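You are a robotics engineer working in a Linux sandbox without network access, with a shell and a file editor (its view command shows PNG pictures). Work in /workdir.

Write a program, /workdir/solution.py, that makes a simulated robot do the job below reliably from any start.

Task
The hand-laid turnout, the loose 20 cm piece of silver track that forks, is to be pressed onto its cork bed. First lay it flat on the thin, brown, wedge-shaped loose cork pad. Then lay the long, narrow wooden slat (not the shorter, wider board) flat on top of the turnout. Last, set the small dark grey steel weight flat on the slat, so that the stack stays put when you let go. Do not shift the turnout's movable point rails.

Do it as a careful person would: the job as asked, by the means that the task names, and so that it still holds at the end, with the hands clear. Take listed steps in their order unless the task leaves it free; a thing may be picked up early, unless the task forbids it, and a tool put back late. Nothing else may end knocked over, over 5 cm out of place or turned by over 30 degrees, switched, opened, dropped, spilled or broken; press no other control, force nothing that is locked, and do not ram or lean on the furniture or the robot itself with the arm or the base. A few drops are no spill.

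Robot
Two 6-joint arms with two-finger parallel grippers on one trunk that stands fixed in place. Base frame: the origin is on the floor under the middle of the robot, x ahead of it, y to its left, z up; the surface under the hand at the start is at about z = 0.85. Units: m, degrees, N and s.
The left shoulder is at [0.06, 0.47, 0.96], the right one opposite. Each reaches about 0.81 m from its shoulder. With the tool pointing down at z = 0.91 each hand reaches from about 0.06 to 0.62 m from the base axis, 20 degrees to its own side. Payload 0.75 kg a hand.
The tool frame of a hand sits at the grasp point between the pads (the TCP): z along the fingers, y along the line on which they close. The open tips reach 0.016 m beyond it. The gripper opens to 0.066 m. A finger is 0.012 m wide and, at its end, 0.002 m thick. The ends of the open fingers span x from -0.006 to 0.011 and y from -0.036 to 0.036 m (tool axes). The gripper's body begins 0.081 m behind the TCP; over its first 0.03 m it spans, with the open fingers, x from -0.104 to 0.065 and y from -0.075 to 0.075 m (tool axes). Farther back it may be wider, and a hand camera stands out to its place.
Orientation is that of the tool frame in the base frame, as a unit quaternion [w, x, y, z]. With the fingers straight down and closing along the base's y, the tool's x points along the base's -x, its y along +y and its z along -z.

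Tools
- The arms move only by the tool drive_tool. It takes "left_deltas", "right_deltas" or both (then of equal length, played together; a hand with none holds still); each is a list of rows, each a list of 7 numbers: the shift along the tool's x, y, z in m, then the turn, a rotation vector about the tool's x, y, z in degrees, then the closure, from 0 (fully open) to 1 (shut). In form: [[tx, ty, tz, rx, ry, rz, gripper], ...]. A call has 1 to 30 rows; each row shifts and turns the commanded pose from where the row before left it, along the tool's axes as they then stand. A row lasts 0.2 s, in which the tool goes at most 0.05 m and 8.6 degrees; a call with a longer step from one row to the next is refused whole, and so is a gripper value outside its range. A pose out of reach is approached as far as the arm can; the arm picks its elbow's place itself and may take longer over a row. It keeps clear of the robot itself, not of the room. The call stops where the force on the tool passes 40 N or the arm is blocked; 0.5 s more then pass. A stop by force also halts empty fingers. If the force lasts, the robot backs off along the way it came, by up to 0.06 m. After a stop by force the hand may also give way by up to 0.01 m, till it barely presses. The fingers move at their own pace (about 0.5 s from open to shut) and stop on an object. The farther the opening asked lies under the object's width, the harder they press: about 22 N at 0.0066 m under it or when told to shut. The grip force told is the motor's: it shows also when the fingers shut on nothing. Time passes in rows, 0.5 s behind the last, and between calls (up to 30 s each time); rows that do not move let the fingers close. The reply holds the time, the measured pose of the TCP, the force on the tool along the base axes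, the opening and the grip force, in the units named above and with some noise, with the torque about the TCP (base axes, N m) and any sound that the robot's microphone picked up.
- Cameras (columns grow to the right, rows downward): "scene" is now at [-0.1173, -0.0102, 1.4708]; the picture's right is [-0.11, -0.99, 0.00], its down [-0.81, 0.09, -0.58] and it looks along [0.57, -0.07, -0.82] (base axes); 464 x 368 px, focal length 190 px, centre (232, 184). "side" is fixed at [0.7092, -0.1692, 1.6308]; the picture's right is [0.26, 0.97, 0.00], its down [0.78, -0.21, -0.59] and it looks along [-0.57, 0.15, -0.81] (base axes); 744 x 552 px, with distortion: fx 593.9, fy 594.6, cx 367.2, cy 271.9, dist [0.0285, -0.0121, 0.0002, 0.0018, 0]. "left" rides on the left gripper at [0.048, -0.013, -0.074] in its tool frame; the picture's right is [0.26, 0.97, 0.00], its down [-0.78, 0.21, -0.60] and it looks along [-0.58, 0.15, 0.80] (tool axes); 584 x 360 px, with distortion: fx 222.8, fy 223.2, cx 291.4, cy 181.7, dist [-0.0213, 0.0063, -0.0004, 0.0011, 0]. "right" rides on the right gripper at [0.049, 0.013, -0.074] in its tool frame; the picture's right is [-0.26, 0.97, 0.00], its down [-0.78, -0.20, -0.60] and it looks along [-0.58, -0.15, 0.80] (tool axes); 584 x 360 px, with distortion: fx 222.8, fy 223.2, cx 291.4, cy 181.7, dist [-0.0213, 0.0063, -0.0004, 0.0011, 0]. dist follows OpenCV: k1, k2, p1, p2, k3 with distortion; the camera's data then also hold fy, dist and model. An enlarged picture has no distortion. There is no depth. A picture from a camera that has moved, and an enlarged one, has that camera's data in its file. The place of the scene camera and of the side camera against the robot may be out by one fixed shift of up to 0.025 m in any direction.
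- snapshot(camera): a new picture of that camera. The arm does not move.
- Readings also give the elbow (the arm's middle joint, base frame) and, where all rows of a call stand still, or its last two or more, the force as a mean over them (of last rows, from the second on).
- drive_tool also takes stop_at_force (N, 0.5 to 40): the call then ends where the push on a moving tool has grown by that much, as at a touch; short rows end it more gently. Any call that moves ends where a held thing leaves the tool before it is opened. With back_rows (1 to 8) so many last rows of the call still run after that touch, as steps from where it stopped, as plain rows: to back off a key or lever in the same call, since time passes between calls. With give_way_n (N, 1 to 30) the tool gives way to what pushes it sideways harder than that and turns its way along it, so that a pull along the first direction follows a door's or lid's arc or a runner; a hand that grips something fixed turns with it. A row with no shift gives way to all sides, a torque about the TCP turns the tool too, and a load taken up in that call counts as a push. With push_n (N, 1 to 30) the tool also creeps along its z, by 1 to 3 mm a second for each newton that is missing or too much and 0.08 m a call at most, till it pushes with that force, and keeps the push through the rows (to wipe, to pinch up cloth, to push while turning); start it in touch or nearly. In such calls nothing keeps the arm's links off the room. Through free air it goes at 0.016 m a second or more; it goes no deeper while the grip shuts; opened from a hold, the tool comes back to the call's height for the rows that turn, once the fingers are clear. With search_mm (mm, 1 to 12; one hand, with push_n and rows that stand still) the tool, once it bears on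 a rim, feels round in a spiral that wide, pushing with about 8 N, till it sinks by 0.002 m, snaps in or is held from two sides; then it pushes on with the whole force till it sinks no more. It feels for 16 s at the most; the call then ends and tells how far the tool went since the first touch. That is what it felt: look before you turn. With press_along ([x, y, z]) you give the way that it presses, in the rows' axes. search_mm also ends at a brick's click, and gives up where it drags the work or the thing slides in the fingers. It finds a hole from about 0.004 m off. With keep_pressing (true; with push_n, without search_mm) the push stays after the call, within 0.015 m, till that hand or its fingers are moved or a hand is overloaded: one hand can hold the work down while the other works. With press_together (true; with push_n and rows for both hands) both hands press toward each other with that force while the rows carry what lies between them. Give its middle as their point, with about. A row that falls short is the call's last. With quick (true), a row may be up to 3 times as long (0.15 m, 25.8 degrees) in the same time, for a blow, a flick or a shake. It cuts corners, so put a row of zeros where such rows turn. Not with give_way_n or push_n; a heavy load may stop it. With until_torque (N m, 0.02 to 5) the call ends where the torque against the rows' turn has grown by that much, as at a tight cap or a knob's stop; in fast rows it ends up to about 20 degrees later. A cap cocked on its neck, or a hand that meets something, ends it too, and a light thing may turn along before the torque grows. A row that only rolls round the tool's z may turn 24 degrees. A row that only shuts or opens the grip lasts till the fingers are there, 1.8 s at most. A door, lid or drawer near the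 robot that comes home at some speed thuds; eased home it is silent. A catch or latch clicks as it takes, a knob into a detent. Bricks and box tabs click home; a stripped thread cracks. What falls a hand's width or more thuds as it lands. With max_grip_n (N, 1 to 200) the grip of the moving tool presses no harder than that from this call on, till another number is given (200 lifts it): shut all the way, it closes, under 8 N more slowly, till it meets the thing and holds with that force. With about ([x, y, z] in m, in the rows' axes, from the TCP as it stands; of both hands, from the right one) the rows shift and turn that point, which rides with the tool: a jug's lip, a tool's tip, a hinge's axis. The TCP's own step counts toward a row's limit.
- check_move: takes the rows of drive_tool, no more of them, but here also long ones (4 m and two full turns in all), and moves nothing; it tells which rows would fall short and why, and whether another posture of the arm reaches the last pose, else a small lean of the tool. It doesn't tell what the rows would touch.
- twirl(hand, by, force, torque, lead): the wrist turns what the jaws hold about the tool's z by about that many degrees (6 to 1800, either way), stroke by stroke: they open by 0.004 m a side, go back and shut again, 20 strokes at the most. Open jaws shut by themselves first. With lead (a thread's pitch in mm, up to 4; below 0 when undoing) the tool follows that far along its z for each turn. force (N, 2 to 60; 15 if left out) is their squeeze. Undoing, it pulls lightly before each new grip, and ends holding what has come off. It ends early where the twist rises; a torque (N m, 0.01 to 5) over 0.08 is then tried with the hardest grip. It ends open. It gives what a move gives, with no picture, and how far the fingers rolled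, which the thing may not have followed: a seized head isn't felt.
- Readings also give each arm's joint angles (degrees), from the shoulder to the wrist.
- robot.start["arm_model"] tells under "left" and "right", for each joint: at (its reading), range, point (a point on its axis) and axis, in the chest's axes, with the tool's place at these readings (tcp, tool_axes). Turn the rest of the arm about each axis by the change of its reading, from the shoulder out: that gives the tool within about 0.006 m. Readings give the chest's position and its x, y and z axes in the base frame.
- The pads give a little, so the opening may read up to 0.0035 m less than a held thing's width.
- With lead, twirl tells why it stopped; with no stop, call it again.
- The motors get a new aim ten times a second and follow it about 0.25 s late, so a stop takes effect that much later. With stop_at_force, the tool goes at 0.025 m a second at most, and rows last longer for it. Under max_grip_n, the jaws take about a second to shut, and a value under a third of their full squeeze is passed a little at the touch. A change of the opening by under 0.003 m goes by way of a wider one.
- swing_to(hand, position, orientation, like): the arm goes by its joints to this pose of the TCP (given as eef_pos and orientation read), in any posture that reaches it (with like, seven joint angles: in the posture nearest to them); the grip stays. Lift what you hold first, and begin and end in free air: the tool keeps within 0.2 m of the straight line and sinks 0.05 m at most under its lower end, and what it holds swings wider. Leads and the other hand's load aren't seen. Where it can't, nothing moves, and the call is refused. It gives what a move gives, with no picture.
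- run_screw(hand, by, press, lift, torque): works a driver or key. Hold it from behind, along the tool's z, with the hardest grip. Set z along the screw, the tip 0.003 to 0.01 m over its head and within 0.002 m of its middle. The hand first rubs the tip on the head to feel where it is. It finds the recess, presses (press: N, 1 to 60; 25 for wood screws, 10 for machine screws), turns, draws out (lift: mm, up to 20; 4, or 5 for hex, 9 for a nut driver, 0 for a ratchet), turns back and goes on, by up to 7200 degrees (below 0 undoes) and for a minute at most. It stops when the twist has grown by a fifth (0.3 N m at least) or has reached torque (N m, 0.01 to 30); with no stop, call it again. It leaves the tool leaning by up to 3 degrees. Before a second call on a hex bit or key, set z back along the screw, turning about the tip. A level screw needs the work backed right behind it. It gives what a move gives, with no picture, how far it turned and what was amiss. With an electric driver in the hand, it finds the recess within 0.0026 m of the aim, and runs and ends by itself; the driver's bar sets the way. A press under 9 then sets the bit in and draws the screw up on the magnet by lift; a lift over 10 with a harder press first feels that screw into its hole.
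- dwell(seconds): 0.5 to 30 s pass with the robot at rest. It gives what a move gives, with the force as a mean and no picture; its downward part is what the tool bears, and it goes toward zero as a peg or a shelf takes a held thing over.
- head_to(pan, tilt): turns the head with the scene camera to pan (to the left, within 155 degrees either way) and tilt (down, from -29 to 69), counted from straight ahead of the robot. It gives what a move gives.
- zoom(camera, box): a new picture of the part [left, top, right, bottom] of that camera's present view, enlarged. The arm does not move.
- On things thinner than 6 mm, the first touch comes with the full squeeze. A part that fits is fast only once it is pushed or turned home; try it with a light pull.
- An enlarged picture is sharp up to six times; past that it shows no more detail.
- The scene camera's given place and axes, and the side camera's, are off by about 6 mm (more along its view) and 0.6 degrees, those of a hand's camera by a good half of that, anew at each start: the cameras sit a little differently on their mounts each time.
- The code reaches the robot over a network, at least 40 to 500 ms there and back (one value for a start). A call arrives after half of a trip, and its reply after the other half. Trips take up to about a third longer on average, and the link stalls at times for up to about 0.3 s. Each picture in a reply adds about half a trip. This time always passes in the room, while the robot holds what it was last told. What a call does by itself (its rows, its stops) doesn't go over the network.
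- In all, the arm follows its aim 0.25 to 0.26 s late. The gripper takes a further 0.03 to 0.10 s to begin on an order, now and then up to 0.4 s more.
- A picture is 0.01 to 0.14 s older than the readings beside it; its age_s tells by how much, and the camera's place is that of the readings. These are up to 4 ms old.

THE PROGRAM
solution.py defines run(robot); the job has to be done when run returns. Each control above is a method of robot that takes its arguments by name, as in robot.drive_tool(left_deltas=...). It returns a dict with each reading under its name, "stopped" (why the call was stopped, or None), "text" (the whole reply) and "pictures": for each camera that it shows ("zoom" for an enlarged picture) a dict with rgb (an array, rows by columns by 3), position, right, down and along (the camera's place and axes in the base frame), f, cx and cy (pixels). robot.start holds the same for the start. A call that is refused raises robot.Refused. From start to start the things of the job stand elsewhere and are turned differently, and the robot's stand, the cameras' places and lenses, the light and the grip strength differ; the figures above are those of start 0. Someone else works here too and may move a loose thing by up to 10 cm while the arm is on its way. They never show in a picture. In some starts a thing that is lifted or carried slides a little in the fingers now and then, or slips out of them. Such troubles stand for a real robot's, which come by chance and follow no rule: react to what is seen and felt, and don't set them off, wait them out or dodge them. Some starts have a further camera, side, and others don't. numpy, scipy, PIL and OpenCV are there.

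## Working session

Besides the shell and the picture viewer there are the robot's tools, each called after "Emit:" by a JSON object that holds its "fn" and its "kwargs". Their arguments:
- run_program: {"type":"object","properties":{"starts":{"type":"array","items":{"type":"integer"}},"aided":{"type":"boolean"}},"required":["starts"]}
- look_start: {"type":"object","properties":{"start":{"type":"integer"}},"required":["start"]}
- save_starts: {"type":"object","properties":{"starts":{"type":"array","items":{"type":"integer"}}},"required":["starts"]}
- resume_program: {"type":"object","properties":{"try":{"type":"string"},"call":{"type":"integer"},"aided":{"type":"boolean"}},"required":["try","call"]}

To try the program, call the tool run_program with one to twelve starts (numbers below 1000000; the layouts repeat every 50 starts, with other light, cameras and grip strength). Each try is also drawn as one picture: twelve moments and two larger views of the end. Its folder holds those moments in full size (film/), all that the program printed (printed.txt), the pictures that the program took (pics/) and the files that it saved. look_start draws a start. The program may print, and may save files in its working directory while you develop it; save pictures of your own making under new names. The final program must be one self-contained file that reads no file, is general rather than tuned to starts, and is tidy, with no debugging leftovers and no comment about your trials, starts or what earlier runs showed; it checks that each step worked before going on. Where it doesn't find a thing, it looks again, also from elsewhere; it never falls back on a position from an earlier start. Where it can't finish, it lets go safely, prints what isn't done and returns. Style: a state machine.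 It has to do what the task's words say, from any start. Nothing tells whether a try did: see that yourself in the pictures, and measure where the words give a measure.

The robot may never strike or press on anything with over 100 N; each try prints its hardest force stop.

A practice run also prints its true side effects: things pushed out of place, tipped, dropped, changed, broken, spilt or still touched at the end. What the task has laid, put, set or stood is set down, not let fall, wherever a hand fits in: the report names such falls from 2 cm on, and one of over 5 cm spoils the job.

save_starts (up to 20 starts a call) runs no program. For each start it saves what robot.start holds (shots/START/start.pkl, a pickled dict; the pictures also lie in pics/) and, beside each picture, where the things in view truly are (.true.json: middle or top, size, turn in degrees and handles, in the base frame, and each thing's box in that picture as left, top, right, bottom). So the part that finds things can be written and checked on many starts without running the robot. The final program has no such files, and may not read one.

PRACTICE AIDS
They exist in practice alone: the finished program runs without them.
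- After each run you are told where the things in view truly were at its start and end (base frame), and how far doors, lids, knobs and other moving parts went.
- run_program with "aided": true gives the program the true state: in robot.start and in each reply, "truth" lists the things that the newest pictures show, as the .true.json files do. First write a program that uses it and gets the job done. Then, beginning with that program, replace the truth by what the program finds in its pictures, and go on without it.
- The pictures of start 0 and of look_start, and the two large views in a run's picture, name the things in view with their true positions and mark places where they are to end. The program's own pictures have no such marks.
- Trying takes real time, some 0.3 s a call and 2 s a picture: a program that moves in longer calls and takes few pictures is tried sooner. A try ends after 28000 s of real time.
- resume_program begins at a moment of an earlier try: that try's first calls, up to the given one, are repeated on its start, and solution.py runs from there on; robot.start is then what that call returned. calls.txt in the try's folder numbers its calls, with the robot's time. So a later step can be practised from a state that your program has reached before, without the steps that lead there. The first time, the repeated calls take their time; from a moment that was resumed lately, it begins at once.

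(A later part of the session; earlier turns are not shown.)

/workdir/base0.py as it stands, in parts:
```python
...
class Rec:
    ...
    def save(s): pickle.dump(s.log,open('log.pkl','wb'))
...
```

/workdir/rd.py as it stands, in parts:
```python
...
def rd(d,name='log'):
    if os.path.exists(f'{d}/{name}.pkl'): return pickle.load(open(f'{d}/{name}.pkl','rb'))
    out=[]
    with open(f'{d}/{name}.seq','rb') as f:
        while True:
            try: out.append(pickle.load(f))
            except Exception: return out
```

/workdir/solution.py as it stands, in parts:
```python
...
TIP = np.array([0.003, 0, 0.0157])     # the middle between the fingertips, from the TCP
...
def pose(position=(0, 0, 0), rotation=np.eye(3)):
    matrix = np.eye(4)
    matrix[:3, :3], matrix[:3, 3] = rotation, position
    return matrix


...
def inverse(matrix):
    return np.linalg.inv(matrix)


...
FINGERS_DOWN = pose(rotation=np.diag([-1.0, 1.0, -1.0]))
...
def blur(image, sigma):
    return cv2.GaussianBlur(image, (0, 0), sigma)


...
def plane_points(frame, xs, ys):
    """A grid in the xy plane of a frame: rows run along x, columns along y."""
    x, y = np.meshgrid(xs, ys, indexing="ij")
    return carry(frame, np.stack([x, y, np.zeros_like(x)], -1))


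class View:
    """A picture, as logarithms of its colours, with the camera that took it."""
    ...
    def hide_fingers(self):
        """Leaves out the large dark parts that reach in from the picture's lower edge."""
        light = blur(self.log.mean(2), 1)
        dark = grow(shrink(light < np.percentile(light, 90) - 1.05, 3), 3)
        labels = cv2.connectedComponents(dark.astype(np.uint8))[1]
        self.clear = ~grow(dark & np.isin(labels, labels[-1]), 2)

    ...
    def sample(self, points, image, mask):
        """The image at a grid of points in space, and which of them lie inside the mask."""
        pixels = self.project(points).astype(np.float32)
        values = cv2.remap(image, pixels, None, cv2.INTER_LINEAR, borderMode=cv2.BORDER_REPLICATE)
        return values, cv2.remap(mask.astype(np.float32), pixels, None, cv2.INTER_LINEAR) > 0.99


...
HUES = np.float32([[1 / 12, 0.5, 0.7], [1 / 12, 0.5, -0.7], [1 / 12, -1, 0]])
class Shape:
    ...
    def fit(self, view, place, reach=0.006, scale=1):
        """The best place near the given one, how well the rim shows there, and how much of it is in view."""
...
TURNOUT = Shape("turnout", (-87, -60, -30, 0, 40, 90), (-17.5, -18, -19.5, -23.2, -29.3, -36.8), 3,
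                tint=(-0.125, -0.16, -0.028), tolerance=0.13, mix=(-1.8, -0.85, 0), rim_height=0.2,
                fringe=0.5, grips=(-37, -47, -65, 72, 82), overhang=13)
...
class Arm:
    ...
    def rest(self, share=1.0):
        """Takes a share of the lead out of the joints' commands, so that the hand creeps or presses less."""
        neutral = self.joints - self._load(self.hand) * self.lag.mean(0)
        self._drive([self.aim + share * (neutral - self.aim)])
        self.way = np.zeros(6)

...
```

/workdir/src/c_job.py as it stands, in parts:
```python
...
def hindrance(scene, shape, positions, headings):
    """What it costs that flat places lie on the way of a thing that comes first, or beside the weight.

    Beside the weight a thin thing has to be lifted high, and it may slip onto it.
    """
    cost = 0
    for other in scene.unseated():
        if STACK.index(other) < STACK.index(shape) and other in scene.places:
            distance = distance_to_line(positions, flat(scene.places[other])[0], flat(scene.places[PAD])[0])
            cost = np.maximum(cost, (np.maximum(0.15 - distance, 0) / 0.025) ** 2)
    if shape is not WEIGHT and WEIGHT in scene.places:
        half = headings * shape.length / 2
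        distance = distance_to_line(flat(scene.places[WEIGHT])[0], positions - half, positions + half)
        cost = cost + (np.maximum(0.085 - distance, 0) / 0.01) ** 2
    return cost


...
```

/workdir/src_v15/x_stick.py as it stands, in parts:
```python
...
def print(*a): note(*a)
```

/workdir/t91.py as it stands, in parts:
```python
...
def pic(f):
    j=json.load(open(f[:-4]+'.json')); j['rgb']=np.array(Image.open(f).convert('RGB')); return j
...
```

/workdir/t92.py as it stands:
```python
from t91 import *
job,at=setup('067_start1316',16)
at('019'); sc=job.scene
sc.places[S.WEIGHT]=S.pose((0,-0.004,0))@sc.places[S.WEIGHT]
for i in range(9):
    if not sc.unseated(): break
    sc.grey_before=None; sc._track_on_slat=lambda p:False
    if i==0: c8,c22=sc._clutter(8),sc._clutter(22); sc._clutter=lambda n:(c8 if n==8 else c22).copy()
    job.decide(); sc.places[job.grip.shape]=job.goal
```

Emit:
{"fn": "run_program", "kwargs": {"starts": [1316,1320,1321,1323,1324,1326,1327,1328,1329,1330], "aided": true}}

```text
start 1316: the program ran to its end; ended at 441 s after 324 calls; force stops 0; side effects: none; picture: runs/073_start1316/film.png
truly, at the start (base frame, m): hand-laid turnout middle [0.409, 0.04, 0.851], turned -90.0 degrees; cork turnout pad middle [0.366, -0.172, 0.851], turned 40.0 degrees; wooden slat middle [0.462, 0.261, 0.852], turned -163.0 degrees; steel gluing weight middle [0.486, 0.162, 0.86], turned -79.0 degrees; point blades middle [0.376, 0.048, 0.852], turned to 0.0 degrees (shut 0.0, open 1.0); throw bar middle [0.323, 0.051, 0.851], slid to 0.0 (shut 0.0, open 0.002); sanding block middle [0.585, 0.375, 0.865], turned -86.0 degrees; tie stub middle [0.635, 0.174, 0.851], turned -40.0 degrees; glue spreader middle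 [0.66, 0.18, 0.852], turned -90.0 degrees; scrap of sandpaper middle [0.67, 0.126, 0.852]; track cleaning block middle [0.665, 0.38, 0.859], turned -82.0 degrees; spool of solder middle [0.648, 0.48, 0.866], turned -90.0 degrees; needle file middle [0.679, 0.011, 0.851], turned -55.0 degrees; nippers handle middle [0.774, 0.22, 0.857], turned to -0.0 degrees (shut 0.0, open 56.0); basswood tie board middle [0.572, -0.28, 0.851], turned -90.0 degrees; offcut of ties middle [0.615, 0.56, 0.851], turned -75.0 degrees
truly, at the end (base frame, m): hand-laid turnout middle [0.376, -0.179, 0.854], turned -44.0 degrees; cork turnout pad middle [0.366, -0.172, 0.851], turned 40.0 degrees; wooden slat middle [0.367, -0.175, 0.858], turned 43.0 degrees; steel gluing weight middle [0.368, -0.177, 0.87], turned -137.0 degrees; throw bar middle [0.308, -0.233, 0.854], slid to 0.0 (shut 0.0, open 0.002); tie stain jar lid middle [0.44, -0.51, 0.895], turned -90.0 degrees; point blades middle [0.347, -0.197, 0.855], turned to 0.0 degrees (shut 0.0, open 1.0); art brush middle [0.44, -0.435, 0.855], turned -2.0 degrees; tie stain jar middle [0.44, -0.51, 0.874], turned -90.0 degrees; teaspoon middle [0.34, -0.55, 0.857], turned -85.0 degrees; paper cup middle [0.44, -0.64, 0.906], turned -90.0 degrees; tumbler middle [0.54, -0.55, 0.896], turned -90.0 degrees; basswood tie board middle [0.572, -0.28, 0.851], turned -90.0 degrees; sanding block middle [0.585, 0.375, 0.865], turned -86.0 degrees
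truly, parts that move: point blades turns from 0 (shut) to 1 (open) degrees: 0 at the start, 0 to 0 on the way, 0 at the end; throw bar slides from 0 (shut) to 2 (open) mm: 0 at the start, 0 to 0 on the way, 0 at the end; nippers handle turns from 0 (shut) to 56 (open) degrees: -0 at the start, -0 to -0 on the way, -0 at the end
transport: left arm: stopped in row 9 (left hand): the held thing left the tool; the commanded pose is now the measured one
transport: left arm: stopped in row 19 (left hand): the held thing left the tool; the commanded pose is now the measured one
transport: right arm: stopped in row 10 (right hand): the held thing left the tool; the commanded pose is now the measured one
grasp: right arm: stopped in row 6 (right hand): the held thing left the tool; the commanded pose is now the measured one
Done: turnout on the cork pad, slat on the turnout, weight on the slat.

start 1320: the program ran to its end; ended at 228 s after 165 calls; force stops 0; side effects: none; picture: runs/073_start1320/film.png
truly, at the start (base frame, m): hand-laid turnout middle [0.359, -0.01, 0.851], turned -90.0 degrees; cork turnout pad middle [0.436, -0.187, 0.851], turned -50.0 degrees; wooden slat middle [0.499, 0.039, 0.852], turned 96.0 degrees; steel gluing weight middle [0.42, 0.088, 0.86], turned -108.0 degrees; point blades middle [0.326, -0.002, 0.852], turned to 0.0 degrees (shut 0.0, open 1.0); throw bar middle [0.273, 0.001, 0.851], slid to 0.0 (shut 0.0, open 0.002); basswood tie board middle [0.522, -0.33, 0.851], turned -90.0 degrees; dried glue flake middle [0.626, -0.066, 0.85], turned -90.0 degrees; needle file middle [0.629, -0.039, 0.851], turned -55.0 degrees; art brush middle [0.39, -0.485, 0.855], turned -2.0 degrees; sanding block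 middle [0.535, 0.325, 0.865], turned -86.0 degrees; glue spreader middle [0.61, 0.13, 0.852], turned -90.0 degrees; scrap of sandpaper middle [0.62, 0.076, 0.852]; tie stain jar lid middle [0.39, -0.56, 0.895], turned -90.0 degrees; tie stain jar middle [0.39, -0.56, 0.874], turned -90.0 degrees; black plastic chip middle [0.727, -0.048, 0.851], turned -90.0 degrees
truly, at the end (base frame, m): hand-laid turnout middle [0.427, -0.195, 0.854], turned -133.0 degrees; cork turnout pad middle [0.436, -0.187, 0.851], turned -50.0 degrees; wooden slat middle [0.43, -0.19, 0.858], turned 134.0 degrees; steel gluing weight middle [0.43, -0.193, 0.87], turned 134.0 degrees; tie stain jar lid middle [0.39, -0.56, 0.895], turned -90.0 degrees; art brush middle [0.39, -0.485, 0.855], turned -2.0 degrees; tie stain jar middle [0.39, -0.56, 0.874], turned -90.0 degrees; point blades middle [0.408, -0.167, 0.855], turned to 0.0 degrees (shut 0.0, open 1.0); teaspoon middle [0.29, -0.6, 0.857], turned -85.0 degrees; basswood tie board middle [0.522, -0.33, 0.851], turned -90.0 degrees; throw bar middle [0.372, -0.129, 0.854], slid to 0.0 (shut 0.0, open 0.002); sanding block middle [0.535, 0.325, 0.865], turned -86.0 degrees; tumbler middle [0.49, -0.6, 0.896], turned -90.0 degrees; paper cup middle [0.39, -0.69, 0.906], turned -90.0 degrees; pencil middle [0.515, 0.55, 0.854], turned -87.0 degrees; offcut of ties middle [0.565, 0.51, 0.851], turned -75.0 degrees
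truly, parts that move: point blades turns from 0 (shut) to 1 (open) degrees: 0 at the start, 0 to 0 on the way, 0 at the end; throw bar slides from 0 (shut) to 2 (open) mm: 0 at the start, 0 to 0 on the way, 0 at the end; nippers handle turns from 0 (shut) to 56 (open) degrees: -0 at the start, -0 to -0 on the way, -0 at the end
Done: turnout on the cork pad, slat on the turnout, weight on the slat.

start 1321: the program ran to its end; ended at 203 s after 134 calls; force stops 0; side effects: none; picture: runs/073_start1321/film.png
truly, at the start (base frame, m): hand-laid turnout middle [0.359, 0.04, 0.851], turned -90.0 degrees; cork turnout pad middle [0.314, -0.045, 0.851], turned -148.0 degrees; wooden slat middle [0.489, 0.163, 0.852], turned -149.0 degrees; steel gluing weight middle [0.282, 0.136, 0.86], turned -75.0 degrees; point blades middle [0.326, 0.048, 0.852], turned to 0.0 degrees (shut 0.0, open 1.0); throw bar middle [0.273, 0.052, 0.851], slid to 0.0 (shut 0.0, open 0.002); sanding block middle [0.535, 0.375, 0.865], turned -86.0 degrees; tie stub middle [0.585, 0.174, 0.851], turned -40.0 degrees; basswood tie board middle [0.522, -0.28, 0.851], turned -90.0 degrees; glue spreader middle [0.61, 0.18, 0.852], turned -90.0 degrees; dried glue flake middle [0.626, -0.016, 0.85], turned -90.0 degrees; needle file middle [0.629, 0.012, 0.851], turned -55.0 degrees; scrap of sandpaper middle [0.62, 0.126, 0.852]; track cleaning block middle [0.615, 0.38, 0.859], turned -82.0 degrees; art brush middle [0.39, -0.435, 0.855], turned -2.0 degrees; spool of solder middle [0.598, 0.48, 0.866], turned -90.0 degrees
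truly, at the end (base frame, m): hand-laid turnout middle [0.306, -0.036, 0.854], turned 129.0 degrees; cork turnout pad middle [0.315, -0.045, 0.851], turned -148.0 degrees; wooden slat middle [0.311, -0.043, 0.858], turned -147.0 degrees; steel gluing weight middle [0.311, -0.045, 0.87], turned -147.0 degrees; tie stain jar lid middle [0.39, -0.51, 0.895], turned -90.0 degrees; art brush middle [0.39, -0.435, 0.855], turned -2.0 degrees; tie stain jar middle [0.39, -0.51, 0.874], turned -90.0 degrees; teaspoon middle [0.29, -0.55, 0.857], turned -85.0 degrees; paper cup middle [0.39, -0.64, 0.906], turned -90.0 degrees; tumbler middle [0.49, -0.55, 0.896], turned -90.0 degrees; sanding block middle [0.535, 0.375, 0.865], turned -86.0 degrees; basswood tie board middle [0.522, -0.28, 0.851], turned -90.0 degrees; sponge middle [0.59, -0.48, 0.866]; pencil middle [0.515, 0.6, 0.854], turned -87.0 degrees; track cleaning block middle [0.615, 0.38, 0.859], turned -82.0 degrees; point blades middle [0.337, -0.021, 0.855], turned to 0.1 degrees (shut 0.0, open 1.0)
truly, parts that move: point blades turns from 0 (shut) to 1 (open) degrees: 0 at the start, 0 to 0.1 on the way, 0.1 at the end; throw bar slides from 0 (shut) to 2 (open) mm: 0 at the start, 0 to 0.1 on the way, 0.1 at the end; nippers handle turns from 0 (shut) to 56 (open) degrees: -0 at the start, -0 to -0 on the way, -0 at the end
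Done: turnout on the cork pad, slat on the turnout, weight on the slat.

start 1323: the program ran to its end; ended at 244 s after 165 calls; force stops 0; side effects: none; picture: runs/073_start1323/film.png
truly, at the start (base frame, m): hand-laid turnout middle [0.359, -0.01, 0.851], turned -90.0 degrees; cork turnout pad middle [0.429, -0.158, 0.851], turned -157.0 degrees; wooden slat middle [0.519, 0.098, 0.852], turned -98.0 degrees; steel gluing weight middle [0.37, 0.111, 0.86], turned 91.0 degrees; point blades middle [0.326, -0.002, 0.852], turned to 0.0 degrees (shut 0.0, open 1.0); throw bar middle [0.273, 0.001, 0.851], slid to 0.0 (shut 0.0, open 0.002); basswood tie board middle [0.522, -0.33, 0.851], turned -90.0 degrees; needle file middle [0.629, -0.039, 0.851], turned -55.0 degrees; tie stub middle [0.585, 0.124, 0.851], turned -40.0 degrees; sanding block middle [0.535, 0.325, 0.865], turned -86.0 degrees; glue spreader middle [0.61, 0.13, 0.852], turned -90.0 degrees; scrap of sandpaper middle [0.62, 0.076, 0.852]; art brush middle [0.39, -0.485, 0.855], turned -2.0 degrees
truly, at the end (base frame, m): hand-laid turnout middle [0.423, -0.149, 0.854], turned 120.0 degrees; cork turnout pad middle [0.429, -0.158, 0.851], turned -157.0 degrees; wooden slat middle [0.427, -0.154, 0.858], turned -153.0 degrees; steel gluing weight middle [0.428, -0.155, 0.87], turned 27.0 degrees; tie stain jar lid middle [0.39, -0.56, 0.895], turned -90.0 degrees; art brush middle [0.39, -0.485, 0.855], turned -2.0 degrees; tie stain jar middle [0.39, -0.56, 0.874], turned -90.0 degrees; teaspoon middle [0.29, -0.6, 0.857], turned -85.0 degrees; basswood tie board middle [0.522, -0.33, 0.851], turned -90.0 degrees; sanding block middle [0.535, 0.325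, 0.865], turned -86.0 degrees; point blades middle [0.455, -0.139, 0.855], turned to 0.0 degrees (shut 0.0, open 1.0); tumbler middle [0.49, -0.6, 0.896], turned -90.0 degrees; paper cup middle [0.39, -0.69, 0.906], turned -90.0 degrees; pencil middle [0.515, 0.55, 0.854], turned -87.0 degrees; offcut of ties middle [0.565, 0.51, 0.851], turned -75.0 degrees; spool of solder middle [0.598, 0.43, 0.866], turned -90.0 degrees
truly, parts that move: point blades turns from 0 (shut) to 1 (open) degrees: 0 at the start, 0 to 0 on the way, 0 at the end; throw bar slides from 0 (shut) to 2 (open) mm: 0 at the start, 0 to 0 on the way, 0 at the end; nippers handle turns from 0 (shut) to 56 (open) degrees: -0 at the start, -0 to -0 on the way, -0 at the end
Done: turnout on the cork pad, slat on the turnout, weight on the slat.

start 1324: the program ran to its end; ended at 393 s after 214 calls; force stops 0; side effects: none; picture: runs/073_start1324/film.png
truly, at the start (base frame, m): hand-laid turnout middle [0.409, -0.01, 0.851], turned -90.0 degrees; cork turnout pad middle [0.454, -0.171, 0.851], turned -161.0 degrees; wooden slat middle [0.562, 0.112, 0.852], turned 108.0 degrees; steel gluing weight middle [0.468, 0.203, 0.86], turned 68.0 degrees; point blades middle [0.376, -0.002, 0.852], turned to 0.0 degrees (shut 0.0, open 1.0); throw bar middle [0.323, 0.001, 0.851], slid to 0.0 (shut 0.0, open 0.002); basswood tie board middle [0.572, -0.33, 0.851], turned -90.0 degrees; dried glue flake middle [0.676, -0.066, 0.85], turned -90.0 degrees; needle file middle [0.679, -0.039, 0.851], turned -55.0 degrees; tie stub middle [0.635, 0.124, 0.851], turned -40.0 degrees; scrap of sandpaper middle [0.67, 0.076, 0.852]; glue spreader middle [0.66, 0.13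, 0.852], turned -90.0 degrees; sanding block middle [0.585, 0.325, 0.865], turned -86.0 degrees; art brush middle [0.44, -0.485, 0.855], turned -2.0 degrees
truly, at the end (base frame, m): hand-laid turnout middle [0.446, -0.161, 0.854], turned 116.0 degrees; cork turnout pad middle [0.454, -0.171, 0.851], turned -161.0 degrees; wooden slat middle [0.45, -0.166, 0.858], turned 23.0 degrees; steel gluing weight middle [0.45, -0.169, 0.87], turned 23.0 degrees; tie stain jar lid middle [0.44, -0.56, 0.895], turned -90.0 degrees; art brush middle [0.44, -0.485, 0.855], turned -2.0 degrees; tie stain jar middle [0.44, -0.56, 0.874], turned -90.0 degrees; teaspoon middle [0.34, -0.6, 0.857], turned -85.0 degrees; point blades middle [0.479, -0.154, 0.855], turned to 0.0 degrees (shut 0.0, open 1.0); basswood tie board middle [0.572, -0.33, 0.851], turned -90.0 degrees; sanding block middle [0.585, 0.325, 0.865], turned -86.0 degrees; paper cup middle [0.44, -0.69, 0.906], turned -90.0 degrees; tumbler middle [0.54, -0.6, 0.896], turned -90.0 degrees; pencil middle [0.565, 0.55, 0.854], turned -87.0 degrees
truly, parts that move: point blades turns from 0 (shut) to 1 (open) degrees: 0 at the start, 0 to 0 on the way, 0 at the end; throw bar slides from 0 (shut) to 2 (open) mm: 0 at the start, 0 to 0 on the way, 0 at the end; nippers handle turns from 0 (shut) to 56 (open) degrees: -0 at the start, -0 to -0 on the way, -0 at the end
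grasp: the turnout is not properly between the fingers
transport: right arm: stopped in row 11 (right hand): the held thing left the tool; the commanded pose is now the measured one
Done: turnout on the cork pad, slat on the turnout, weight on the slat.

start 1326: the program ran to its end; ended at 205 s after 150 calls; force stops 0; side effects: none; picture: runs/073_start1326/film.png
truly, at the start (base frame, m): hand-laid turnout middle [0.409, -0.06, 0.851], turned -90.0 degrees; cork turnout pad middle [0.414, -0.167, 0.851], turned -21.0 degrees; wooden slat middle [0.497, 0.058, 0.852], turned -71.0 degrees; steel gluing weight middle [0.362, 0.106, 0.86], turned 58.0 degrees; throw bar middle [0.323, -0.049, 0.851], slid to 0.0 (shut 0.0, open 0.002); point blades middle [0.376, -0.052, 0.852], turned to 0.0 degrees (shut 0.0, open 1.0); sanding block middle [0.585, 0.275, 0.865], turned -86.0 degrees; glue spreader middle [0.66, 0.08, 0.852], turned -90.0 degrees
truly, at the end (base frame, m): hand-laid turnout middle [0.411, -0.179, 0.854], turned -104.0 degrees; cork turnout pad middle [0.414, -0.167, 0.851], turned -21.0 degrees; wooden slat middle [0.41, -0.172, 0.858], turned -17.0 degrees; steel gluing weight middle [0.411, -0.175, 0.87], turned -17.0 degrees; throw bar middle [0.331, -0.147, 0.854], slid to 0.0 (shut 0.0, open 0.002); point blades middle [0.381, -0.163, 0.855], turned to 0.0 degrees (shut 0.0, open 1.0); art brush middle [0.44, -0.535, 0.855], turned -2.0 degrees; tie stain jar lid middle [0.44, -0.61, 0.895], turned -90.0 degrees; tie stain jar middle [0.44, -0.61, 0.874], turned -90.0 degrees; basswood tie board middle [0.572, -0.38, 0.851], turned -90.0 degrees; teaspoon middle [0.34, -0.65, 0.857], turned -85.0 degrees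; sanding block middle [0.585, 0.275, 0.865], turned -86.0 degrees; pencil middle [0.565, 0.5, 0.854], turned -87.0 degrees
truly, parts that move: throw bar slides from 0 (shut) to 2 (open) mm: 0 at the start, 0 to 0 on the way, 0 at the end; point blades turns from 0 (shut) to 1 (open) degrees: 0 at the start, 0 to 0 on the way, 0 at the end; nippers handle turns from 0 (shut) to 56 (open) degrees: -0 at the start, -0 to -0 on the way, -0 at the end
approach: the weight is not where it was
Done: turnout on the cork pad, slat on the turnout, weight on the slat.

start 1327: the program ran to its end; ended at 296 s after 189 calls; force stops 0; side effects: none; picture: runs/073_start1327/film.png
truly, at the start (base frame, m): hand-laid turnout middle [0.409, -0.06, 0.851], turned -90.0 degrees; cork turnout pad middle [0.323, -0.267, 0.851], turned 81.0 degrees; wooden slat middle [0.462, 0.09, 0.852], turned 140.0 degrees; steel gluing weight middle [0.313, 0.125, 0.86], turned 97.0 degrees; throw bar middle [0.323, -0.048, 0.851], slid to 0.0 (shut 0.0, open 0.002); point blades middle [0.376, -0.052, 0.852], turned to 0.0 degrees (shut 0.0, open 1.0); basswood tie board middle [0.572, -0.38, 0.851], turned -90.0 degrees; sanding block middle [0.585, 0.275, 0.865], turned -86.0 degrees; glue spreader middle [0.66, 0.08, 0.852], turned -90.0 degrees; art brush middle [0.44, -0.535, 0.855], turned -2.0 degrees; scrap of sandpaper middle [0.67, 0.026, 0.852]; needle file middle [0.679, -0.088, 0.851], turned -55.0 degrees; track cleaning block middle [0.665, 0.28, 0.859], turned -82.0 degrees; tie stain jar lid middle [0.44, -0.61, 0.895], turned -90.0 degrees; tie stain jar middle [0.44, -0.61, 0.874], turned -90.0 degrees
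truly, at the end (base frame, m): hand-laid turnout middle [0.333, -0.267, 0.854], turned -3.0 degrees; cork turnout pad middle [0.323, -0.267, 0.851], turned 81.0 degrees; wooden slat middle [0.327, -0.266, 0.858], turned 84.0 degrees; steel gluing weight middle [0.325, -0.265, 0.87], turned 84.0 degrees; throw bar middle [0.318, -0.351, 0.854], slid to 0.0 (shut 0.0, open 0.002); point blades middle [0.324, -0.299, 0.855], turned to 0.0 degrees (shut 0.0, open 1.0); art brush middle [0.44, -0.535, 0.855], turned -2.0 degrees; tie stain jar lid middle [0.44, -0.61, 0.895], turned -90.0 degrees; tie stain jar middle [0.44, -0.61, 0.874], turned -90.0 degrees; basswood tie board middle [0.572, -0.38, 0.851], turned -90.0 degrees; teaspoon middle [0.34, -0.65, 0.857], turned -85.0 degrees; sanding block middle [0.585, 0.275, 0.865], turned -86.0 degrees; pencil middle [0.565, 0.5, 0.854], turned -87.0 degrees
truly, parts that move: throw bar slides from 0 (shut) to 2 (open) mm: 0 at the start, 0 to 0 on the way, 0 at the end; point blades turns from 0 (shut) to 1 (open) degrees: 0 at the start, 0 to 0 on the way, 0 at the end; nippers handle turns from 0 (shut) to 56 (open) degrees: -0 at the start, -0 to -0 on the way, -0 at the end
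approach: the slat is not where it was
Done: turnout on the cork pad, slat on the turnout, weight on the slat.

start 1328: the program ran to its end; ended at 229 s after 164 calls; force stops 0; side effects: none; picture: runs/073_start1328/film.png
truly, at the start (base frame, m): hand-laid turnout middle [0.359, -0.01, 0.851], turned -90.0 degrees; cork turnout pad middle [0.413, -0.151, 0.851], turned 157.0 degrees; wooden slat middle [0.51, 0.086, 0.852], turned -81.0 degrees; steel gluing weight middle [0.294, 0.045, 0.86], turned 25.0 degrees; point blades middle [0.326, -0.002, 0.852], turned to 0.0 degrees (shut 0.0, open 1.0); throw bar middle [0.273, 0.001, 0.851], slid to 0.0 (shut 0.0, open 0.002); tie stub middle [0.585, 0.124, 0.851], turned -40.0 degrees; sanding block middle [0.535, 0.325, 0.865], turned -86.0 degrees; glue spreader middle [0.61, 0.13, 0.852], turned -90.0 degrees; scrap of sandpaper middle [0.62, 0.076, 0.852]; needle file middle [0.629, -0.039, 0.851], turned -55.0 degrees; track cleaning block middle [0.615, 0.33, 0.859], turned -82.0 degrees; basswood tie board middle [0.522, -0.33, 0.851], turned -90.0 degrees; nippers handle middle [0.724, 0.17, 0.857], turned to -0.0 degrees (shut 0.0, open 56.0); yellow foam shim middle [0.721, 0.009, 0.851], turned -90.0 degrees; spool of solder middle [0.598, 0.43, 0.866], turned -90.0 degrees
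truly, at the end (base frame, m): hand-laid turnout middle [0.412, -0.141, 0.854], turned 74.0 degrees; cork turnout pad middle [0.413, -0.151, 0.851], turned 157.0 degrees; wooden slat middle [0.408, -0.146, 0.858], turned 161.0 degrees; steel gluing weight middle [0.406, -0.146, 0.87], turned -19.0 degrees; tie stain jar lid middle [0.39, -0.56, 0.895], turned -90.0 degrees; art brush middle [0.39, -0.485, 0.855], turned -2.0 degrees; tie stain jar middle [0.39, -0.56, 0.874], turned -90.0 degrees; teaspoon middle [0.29, -0.6, 0.857], turned -85.0 degrees; basswood tie board middle [0.522, -0.33, 0.851], turned -90.0 degrees; sanding block middle [0.535, 0.325, 0.865], turned -86.0 degrees; point blades middle [0.442, -0.158, 0.855], turned to 0.0 degrees (shut 0.0, open 1.0); throw bar middle [0.491, -0.176, 0.854], slid to 0.0 (shut 0.0, open 0.002); tumbler middle [0.49, -0.6, 0.896], turned -90.0 degrees; pencil middle [0.515, 0.55, 0.854], turned -87.0 degrees; paper cup middle [0.39, -0.69, 0.906], turned -90.0 degrees; spool of solder middle [0.598, 0.43, 0.866], turned -90.0 degrees
truly, parts that move: point blades turns from 0 (shut) to 1 (open) degrees: 0 at the start, 0 to 0 on the way, 0 at the end; throw bar slides from 0 (shut) to 2 (open) mm: 0 at the start, 0 to 0 on the way, 0 at the end; nippers handle turns from 0 (shut) to 56 (open) degrees: -0 at the start, -0 to -0 on the way, -0 at the end
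transport: left arm: stopped in row 11 (left hand): the held thing left the tool; the commanded pose is now the measured one
Done: turnout on the cork pad, slat on the turnout, weight on the slat.

start 1329: the program ran to its end; ended at 284 s after 181 calls; force stops 0; side effects: none; picture: runs/073_start1329/film.png
truly, at the start (base frame, m): hand-laid turnout middle [0.309, -0.06, 0.851], turned -90.0 degrees; cork turnout pad middle [0.241, -0.129, 0.851], turned -14.0 degrees; wooden slat middle [0.442, 0.059, 0.852], turned 57.0 degrees; steel gluing weight middle [0.333, 0.057, 0.86], turned -40.0 degrees; point blades middle [0.276, -0.052, 0.852], turned to 0.0 degrees (shut 0.0, open 1.0); throw bar middle [0.223, -0.049, 0.851], slid to 0.0 (shut 0.0, open 0.002); sanding block middle [0.485, 0.275, 0.865], turned -86.0 degrees; basswood tie board middle [0.472, -0.38, 0.851], turned -90.0 degrees; needle file middle [0.579, -0.089, 0.851], turned -55.0 degrees; glue spreader middle [0.56, 0.08, 0.852], turned -90.0 degrees; scrap of sandpaper middle [0.57, 0.026, 0.852]; track cleaning block middle [0.565, 0.28, 0.859], turned -82.0 degrees; black plastic chip middle [0.677, -0.098, 0.851], turned -90.0 degrees; white styrene chip middle [0.662, -0.053, 0.851], turned -90.0 degrees; nippers handle middle [0.674, 0.12, 0.857], turned to -0.0 degrees (shut 0.0, open 56.0); spool of solder middle [0.548, 0.38, 0.866], turned -90.0 degrees
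truly, at the end (base frame, m): hand-laid turnout middle [0.239, -0.139, 0.854], turned -97.0 degrees; cork turnout pad middle [0.241, -0.129, 0.851], turned -14.0 degrees; wooden slat middle [0.239, -0.132, 0.858], turned 170.0 degrees; steel gluing weight middle [0.239, -0.133, 0.87], turned -10.0 degrees; art brush middle [0.34, -0.535, 0.855], turned -2.0 degrees; tie stain jar lid middle [0.34, -0.61, 0.895], turned -90.0 degrees; basswood tie board middle [0.472, -0.38, 0.851], turned -90.0 degrees; sanding block middle [0.485, 0.275, 0.865], turned -86.0 degrees; tie stain jar middle [0.34, -0.61, 0.874], turned -90.0 degrees; point blades middle [0.208, -0.127, 0.855], turned to 0.0 degrees (shut 0.0, open 1.0); pencil middle [0.465, 0.5, 0.854], turned -87.0 degrees; throw bar middle [0.156, -0.118, 0.854], slid to 0.0 (shut 0.0, open 0.002); offcut of ties middle [0.515, 0.46, 0.851], turned -75.0 degrees; spool of solder middle [0.548, 0.38, 0.866], turned -90.0 degrees; offcut of ties middle [0.53, 0.495, 0.851], turned -35.0 degrees; teaspoon middle [0.24, -0.65, 0.857], turned -85.0 degrees
truly, parts that move: point blades turns from 0 (shut) to 1 (open) degrees: 0 at the start, 0 to 0 on the way, 0 at the end; throw bar slides from 0 (shut) to 2 (open) mm: 0 at the start, 0 to 0 on the way, 0 at the end; nippers handle turns from 0 (shut) to 56 (open) degrees: -0 at the start, -0 to -0 on the way, -0 at the end
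Done: turnout on the cork pad, slat on the turnout, weight on the slat.

start 1330: the program ran to its end; ended at 336 s after 221 calls; force stops 0; side effects: none; picture: runs/073_start1330/film.png
truly, at the start (base frame, m): hand-laid turnout middle [0.409, 0.04, 0.851], turned -90.0 degrees; cork turnout pad middle [0.464, -0.109, 0.851], turned 96.0 degrees; wooden slat middle [0.532, 0.135, 0.852], turned 22.0 degrees; steel gluing weight middle [0.408, 0.226, 0.86], turned -71.0 degrees; point blades middle [0.376, 0.048, 0.852], turned to 0.0 degrees (shut 0.0, open 1.0); throw bar middle [0.323, 0.051, 0.851], slid to 0.0 (shut 0.0, open 0.002); basswood tie board middle [0.572, -0.28, 0.851], turned -90.0 degrees; needle file middle [0.679, 0.011, 0.851], turned -55.0 degrees; art brush middle [0.44, -0.435, 0.855], turned -2.0 degrees; tie stub middle [0.635, 0.174, 0.851], turned -40.0 degrees; sanding block middle [0.585, 0.375, 0.865], turned -86.0 degrees; scrap of sandpaper middle [0.67, 0.126, 0.852]; glue spreader middle [0.66, 0.18, 0.852], turned -90.0 degrees
truly, at the end (base frame, m): hand-laid turnout middle [0.474, -0.105, 0.854], turned 12.0 degrees; cork turnout pad middle [0.464, -0.109, 0.851], turned 96.0 degrees; wooden slat middle [0.467, -0.108, 0.858], turned -81.0 degrees; steel gluing weight middle [0.466, -0.109, 0.87], turned -81.0 degrees; tie stain jar lid middle [0.44, -0.51, 0.895], turned -90.0 degrees; art brush middle [0.44, -0.435, 0.855], turned -2.0 degrees; tie stain jar middle [0.44, -0.51, 0.874], turned -90.0 degrees; teaspoon middle [0.34, -0.55, 0.857], turned -85.0 degrees; throw bar middle [0.481, -0.191, 0.854], slid to 0.0 (shut 0.0, open 0.002); paper cup middle [0.44, -0.64, 0.906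], turned -90.0 degrees; point blades middle [0.473, -0.139, 0.855], turned to 0.0 degrees (shut 0.0, open 1.0); sanding block middle [0.585, 0.375, 0.865], turned -86.0 degrees; tumbler middle [0.54, -0.55, 0.896], turned -90.0 degrees; basswood tie board middle [0.572, -0.28, 0.851], turned -90.0 degrees
truly, parts that move: point blades turns from 0 (shut) to 1 (open) degrees: 0 at the start, 0 to 0 on the way, 0 at the end; throw bar slides from 0 (shut) to 2 (open) mm: 0 at the start, 0 to 0 on the way, 0 at the end; nippers handle turns from 0 (shut) to 56 (open) degrees: -0 at the start, -0 to -0 on the way, -0 at the end
approach: the turnout is not where it was
Done: turnout on the cork pad, slat on the turnout, weight on the slat.
```

```bash
cd /workdir && sed -i 's/np.maximum(0.15 - distance, 0) \/ 0.025/np.maximum(0.18 - distance, 0) \/ 0.025/' src/c_job.py && sh build.sh && python3 t92.py; cat > t93.py <<'E'
import glob,pickle,sys,numpy as np,cv2
from rd import rd
import solution as S
from PIL import Image
def load(runs):
    out=[]
    for d in sorted(sum([glob.glob(f'runs/{r}_*') for r in runs],[])):
        for c,kind,v,name,*rest in rd(d,'dumps'):
            if kind=='points':
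                view=S.View.__new__(S.View); view.__dict__.update(v); view.log=np.float32(view.log); out.append((d[5:],c,view,rest[0]))
    return out
if __name__=='__main__':
    D=load(['073']); pickle.dump(D,open('pts.pkl','wb')); print(len(D))
    xs,ys=np.arange(-0.025,0.025,0.00025),np.arange(-0.02,0.02,0.00025)
    T=[]
    for d,c,v,f in D:
        col,_=v.sample(S.plane_points(f,xs,ys),v.log,v.clear); T.append(np.clip(np.exp(col)-4,0,255))
    while len(T)%10: T.append(T[0]*0)
    Image.fromarray(np.uint8(np.vstack([np.hstack(T[i:i+10]) for i in range(0,len(T),10)]))).save('v_pts.png')
E
python3 t93.py
```

```text
019 {'weight': ([0.472, 0.171], 102), 'slat': ([0.448, 0.272], 17), 'turnout': ([0.398, 0.102], 19), 'cork pad': ([0.359, -0.168], 45)}
PLAN weight left offset 0.0 flip 180 pitch 0 spot [0.31 0.24 0.85] 105 cost 25.5 
PLAN turnout left offset -0.037 flip 180 pitch 0 spot [0.34 0.04 0.85] 75 cost 9.1 
PLAN turnout right offset -0.037 flip 0 pitch 0 seat [ 0.36 -0.17  0.85] 45 cost 0.1 
PLAN slat left offset 0.0 flip 0 pitch 0 spot [0.34 0.03 0.85] -105 cost 10.0 
PLAN slat right offset 0.0 flip 180 pitch 8 seat [ 0.36 -0.17  0.86] -135 cost 1.1 
PLAN weight left offset 0.0 flip 180 pitch 0 spot [0.32 0.   0.85] 75 cost 8.2 
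PLAN weight right offset 0.0 flip 0 pitch 0 seat [ 0.36 -0.17  0.86] 45 cost 0.1 
39
```

View /workdir/v_pts.png

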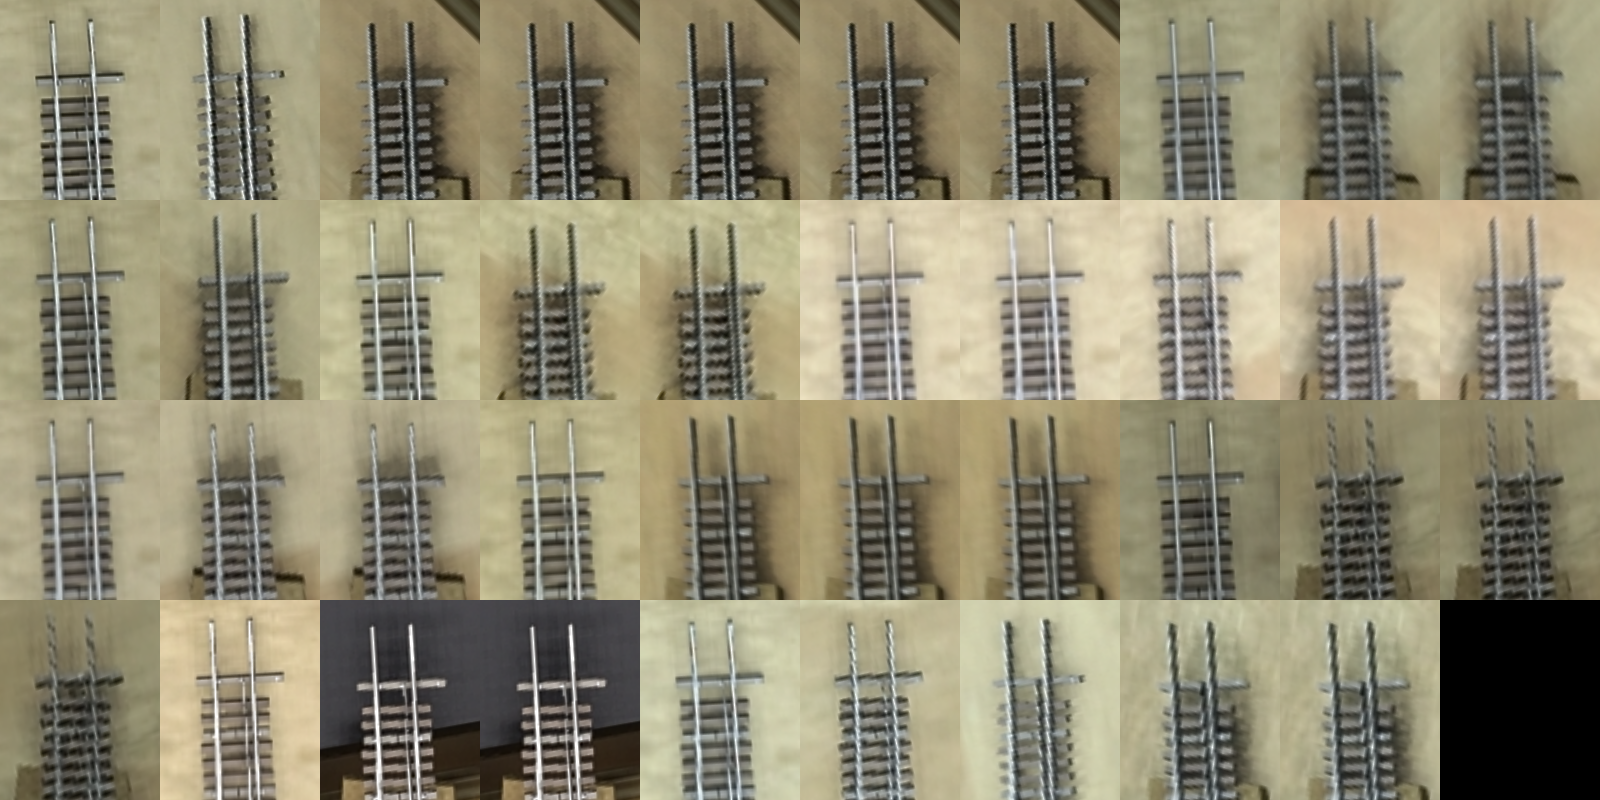

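```bash
cd /workdir && cat > t94.py <<'E'
import pickle,numpy as np,cv2,json
from solution import *
from t91 import pic
def throw(view, frame):
    cell = 0.00025
    xs, ys = np.arange(-0.014, 0.016, cell), np.arange(-0.02, 0.02, cell)
    colours, _ = view.sample(plane_points(frame, xs, ys), view.log, view.clear)
    crosswise = np.linalg.norm((blur(colours, 1.5) - cv2.GaussianBlur(colours, (0, 0), 1.5, sigmaY=7)) @ (HUES * (W, 1, 1)), axis=2)

    def ends(profiles, length):
        """How well something of this length stands out, for each place of its middle."""
        half, smooth = round(length / 2 / cell), cv2.blur(profiles, (8, 1))
        at = lambda shift: smooth[:, 60 + shift:100 + shift]
        return sum(np.log((at(side * (half - 4)) + E) / (at(side * (half + 4)) + E)) for side in (1, -1))

    bar = ends(cv2.blur(crosswise, (1, 13))[16:56], L)
    row, column = np.unravel_index(bar.argmax(), bar.shape)
    ties = ends(crosswise[row + 34:row + 66].mean(0, keepdims=True), 0.0172)
    return (column - ties.argmax()) * cell * 1e3, bar.max(), ties.max(), row
D=pickle.load(open('pts.pkl','rb'))
for W,E,L in ((1,0.01,0.022),(2,0.01,0.022),(4,0.02,0.022),(2,0.03,0.022),(2,0.1,0.022),(2,0.03,0.0225),(1,0.03,0.022)):
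    R=np.array([throw(v,f) for _,_,v,f in D]); print(W,E,L,R[:,0].mean().round(2),R[:,0].std().round(2),R.min(0),R.max(0))
W,E,L=2,0.03,0.022
print([throw(v,f)[0] for _,_,v,f in D])
for d,ns in (('067_start1316',('062_left','093_right','115_right','135_right')),('071_start1304',('015_left','043_left','070_left','134_left','323_right','379_right','405_right'))):
  for n in ns:
    v=View(pic(f'runs/{d}/pics/{n}.png')); v.hide_fingers()
    best=None
    for dz in np.arange(-0.03,0.031,0.006):
        # the turnout lies under the fingers, along the tool's x
        s=1 if 'left' in n else -1
        R=np.array([[0.26*s,0.97,0],[-0.78,0.2*s,-0.6],[-0.58,0.15*s,0.8]]).T
        tool=v.pose@inverse(pose((0.048,-0.013*s,-0.074),Rotation.from_matrix(R).as_matrix()))
        g=tool@pose(TIP)@FINGERS_DOWN@pose((0.037,0,-0.014+dz/3))
        p,sc,_=TURNOUT.fit(v,g,0.008)
        if best is None or sc>best[0]: best=sc,p
    print(d,n,round(best[0],2),np.round(throw(v,best[1]@pose((-0.08,0,0.001))),2))
E
python3 t94.py
```

```text
1 0.01 0.022 0.95 0.69 [-2.75  1.54  0.96 16.  ] [ 1.5   3.06  2.95 32.  ]
2 0.01 0.022 0.57 1.26 [-2.75  1.64  1.02 13.  ] [ 1.5   3.43  3.28 36.  ]
4 0.02 0.022 0.69 1.06 [-2.5   1.39  0.91 10.  ] [ 1.75  3.51  3.33 36.  ]
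2 0.03 0.022 0.7 1.18 [-2.75  1.1   0.66 16.  ] [ 1.75  2.58  2.45 32.  ]
2 0.1 0.022 0.99 0.67 [-2.75  0.52  0.29 16.  ] [ 1.5   1.5   1.32 32.  ]
2 0.03 0.0225 0.79 1.05 [-2.25  1.12  0.66 16.  ] [ 2.    2.78  2.45 32.  ]
1 0.03 0.022 1.08 0.28 [ 0.25  0.97  0.55 16.  ] [ 1.5   2.09  1.99 32.  ]
[np.float64(1.25), np.float64(1.0), np.float64(-2.75), np.float64(-2.75), np.float64(-2.75), np.float64(-2.5), np.float64(1.0), np.float64(1.0), np.float64(1.25), np.float64(1.25), np.float64(1.25), np.float64(1.25), np.float64(1.25), np.float64(0.25), np.float64(0.25), np.float64(1.0), np.float64(1.25), np.float64(1.0), np.float64(0.75), np.float64(0.75), np.float64(1.0), np.float64(1.0), np.float64(1.0), np.float64(1.0), np.float64(1.25), np.float64(1.5), np.float64(1.25), np.float64(1.0), np.float64(1.0), np.float64(1.0), np.float64(1.0), np.float64(1.0), np.float64(1.25), np.float64(1.25), np.float64(1.0), np.float64(1.25), np.float64(1.25), np.float64(1.5), np.float64(1.75)]
067_start1316 062_left 0.86 [ 1.25  1.48  1.25 24.  ]
067_start1316 093_right 0.88 [ 1.25  1.61  1.31 33.  ]
067_start1316 115_right 0.86 [ 3.    1.42  1.1  39.  ]
067_start1316 135_right 0.86 [ 3.25  1.54  1.15 18.  ]
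071_start1304 015_left 0.88 [ 1.25  1.31  1.13 34.  ]
071_start1304 043_left 0.89 [ 1.    1.57  1.04 24.  ]
071_start1304 070_left 0.89 [ 1.5   1.4   0.96 29.  ]
071_start1304 134_left 0.79 [ 1.75  1.29  1.21 34.  ]
071_start1304 323_right 0.85 [ 1.25  1.56  1.5  39.  ]
071_start1304 379_right 0.78 [ 1.75  1.39  1.06 19.  ]
071_start1304 405_right 0.79 [ 1.5   1.69  1.53 13.  ]
```

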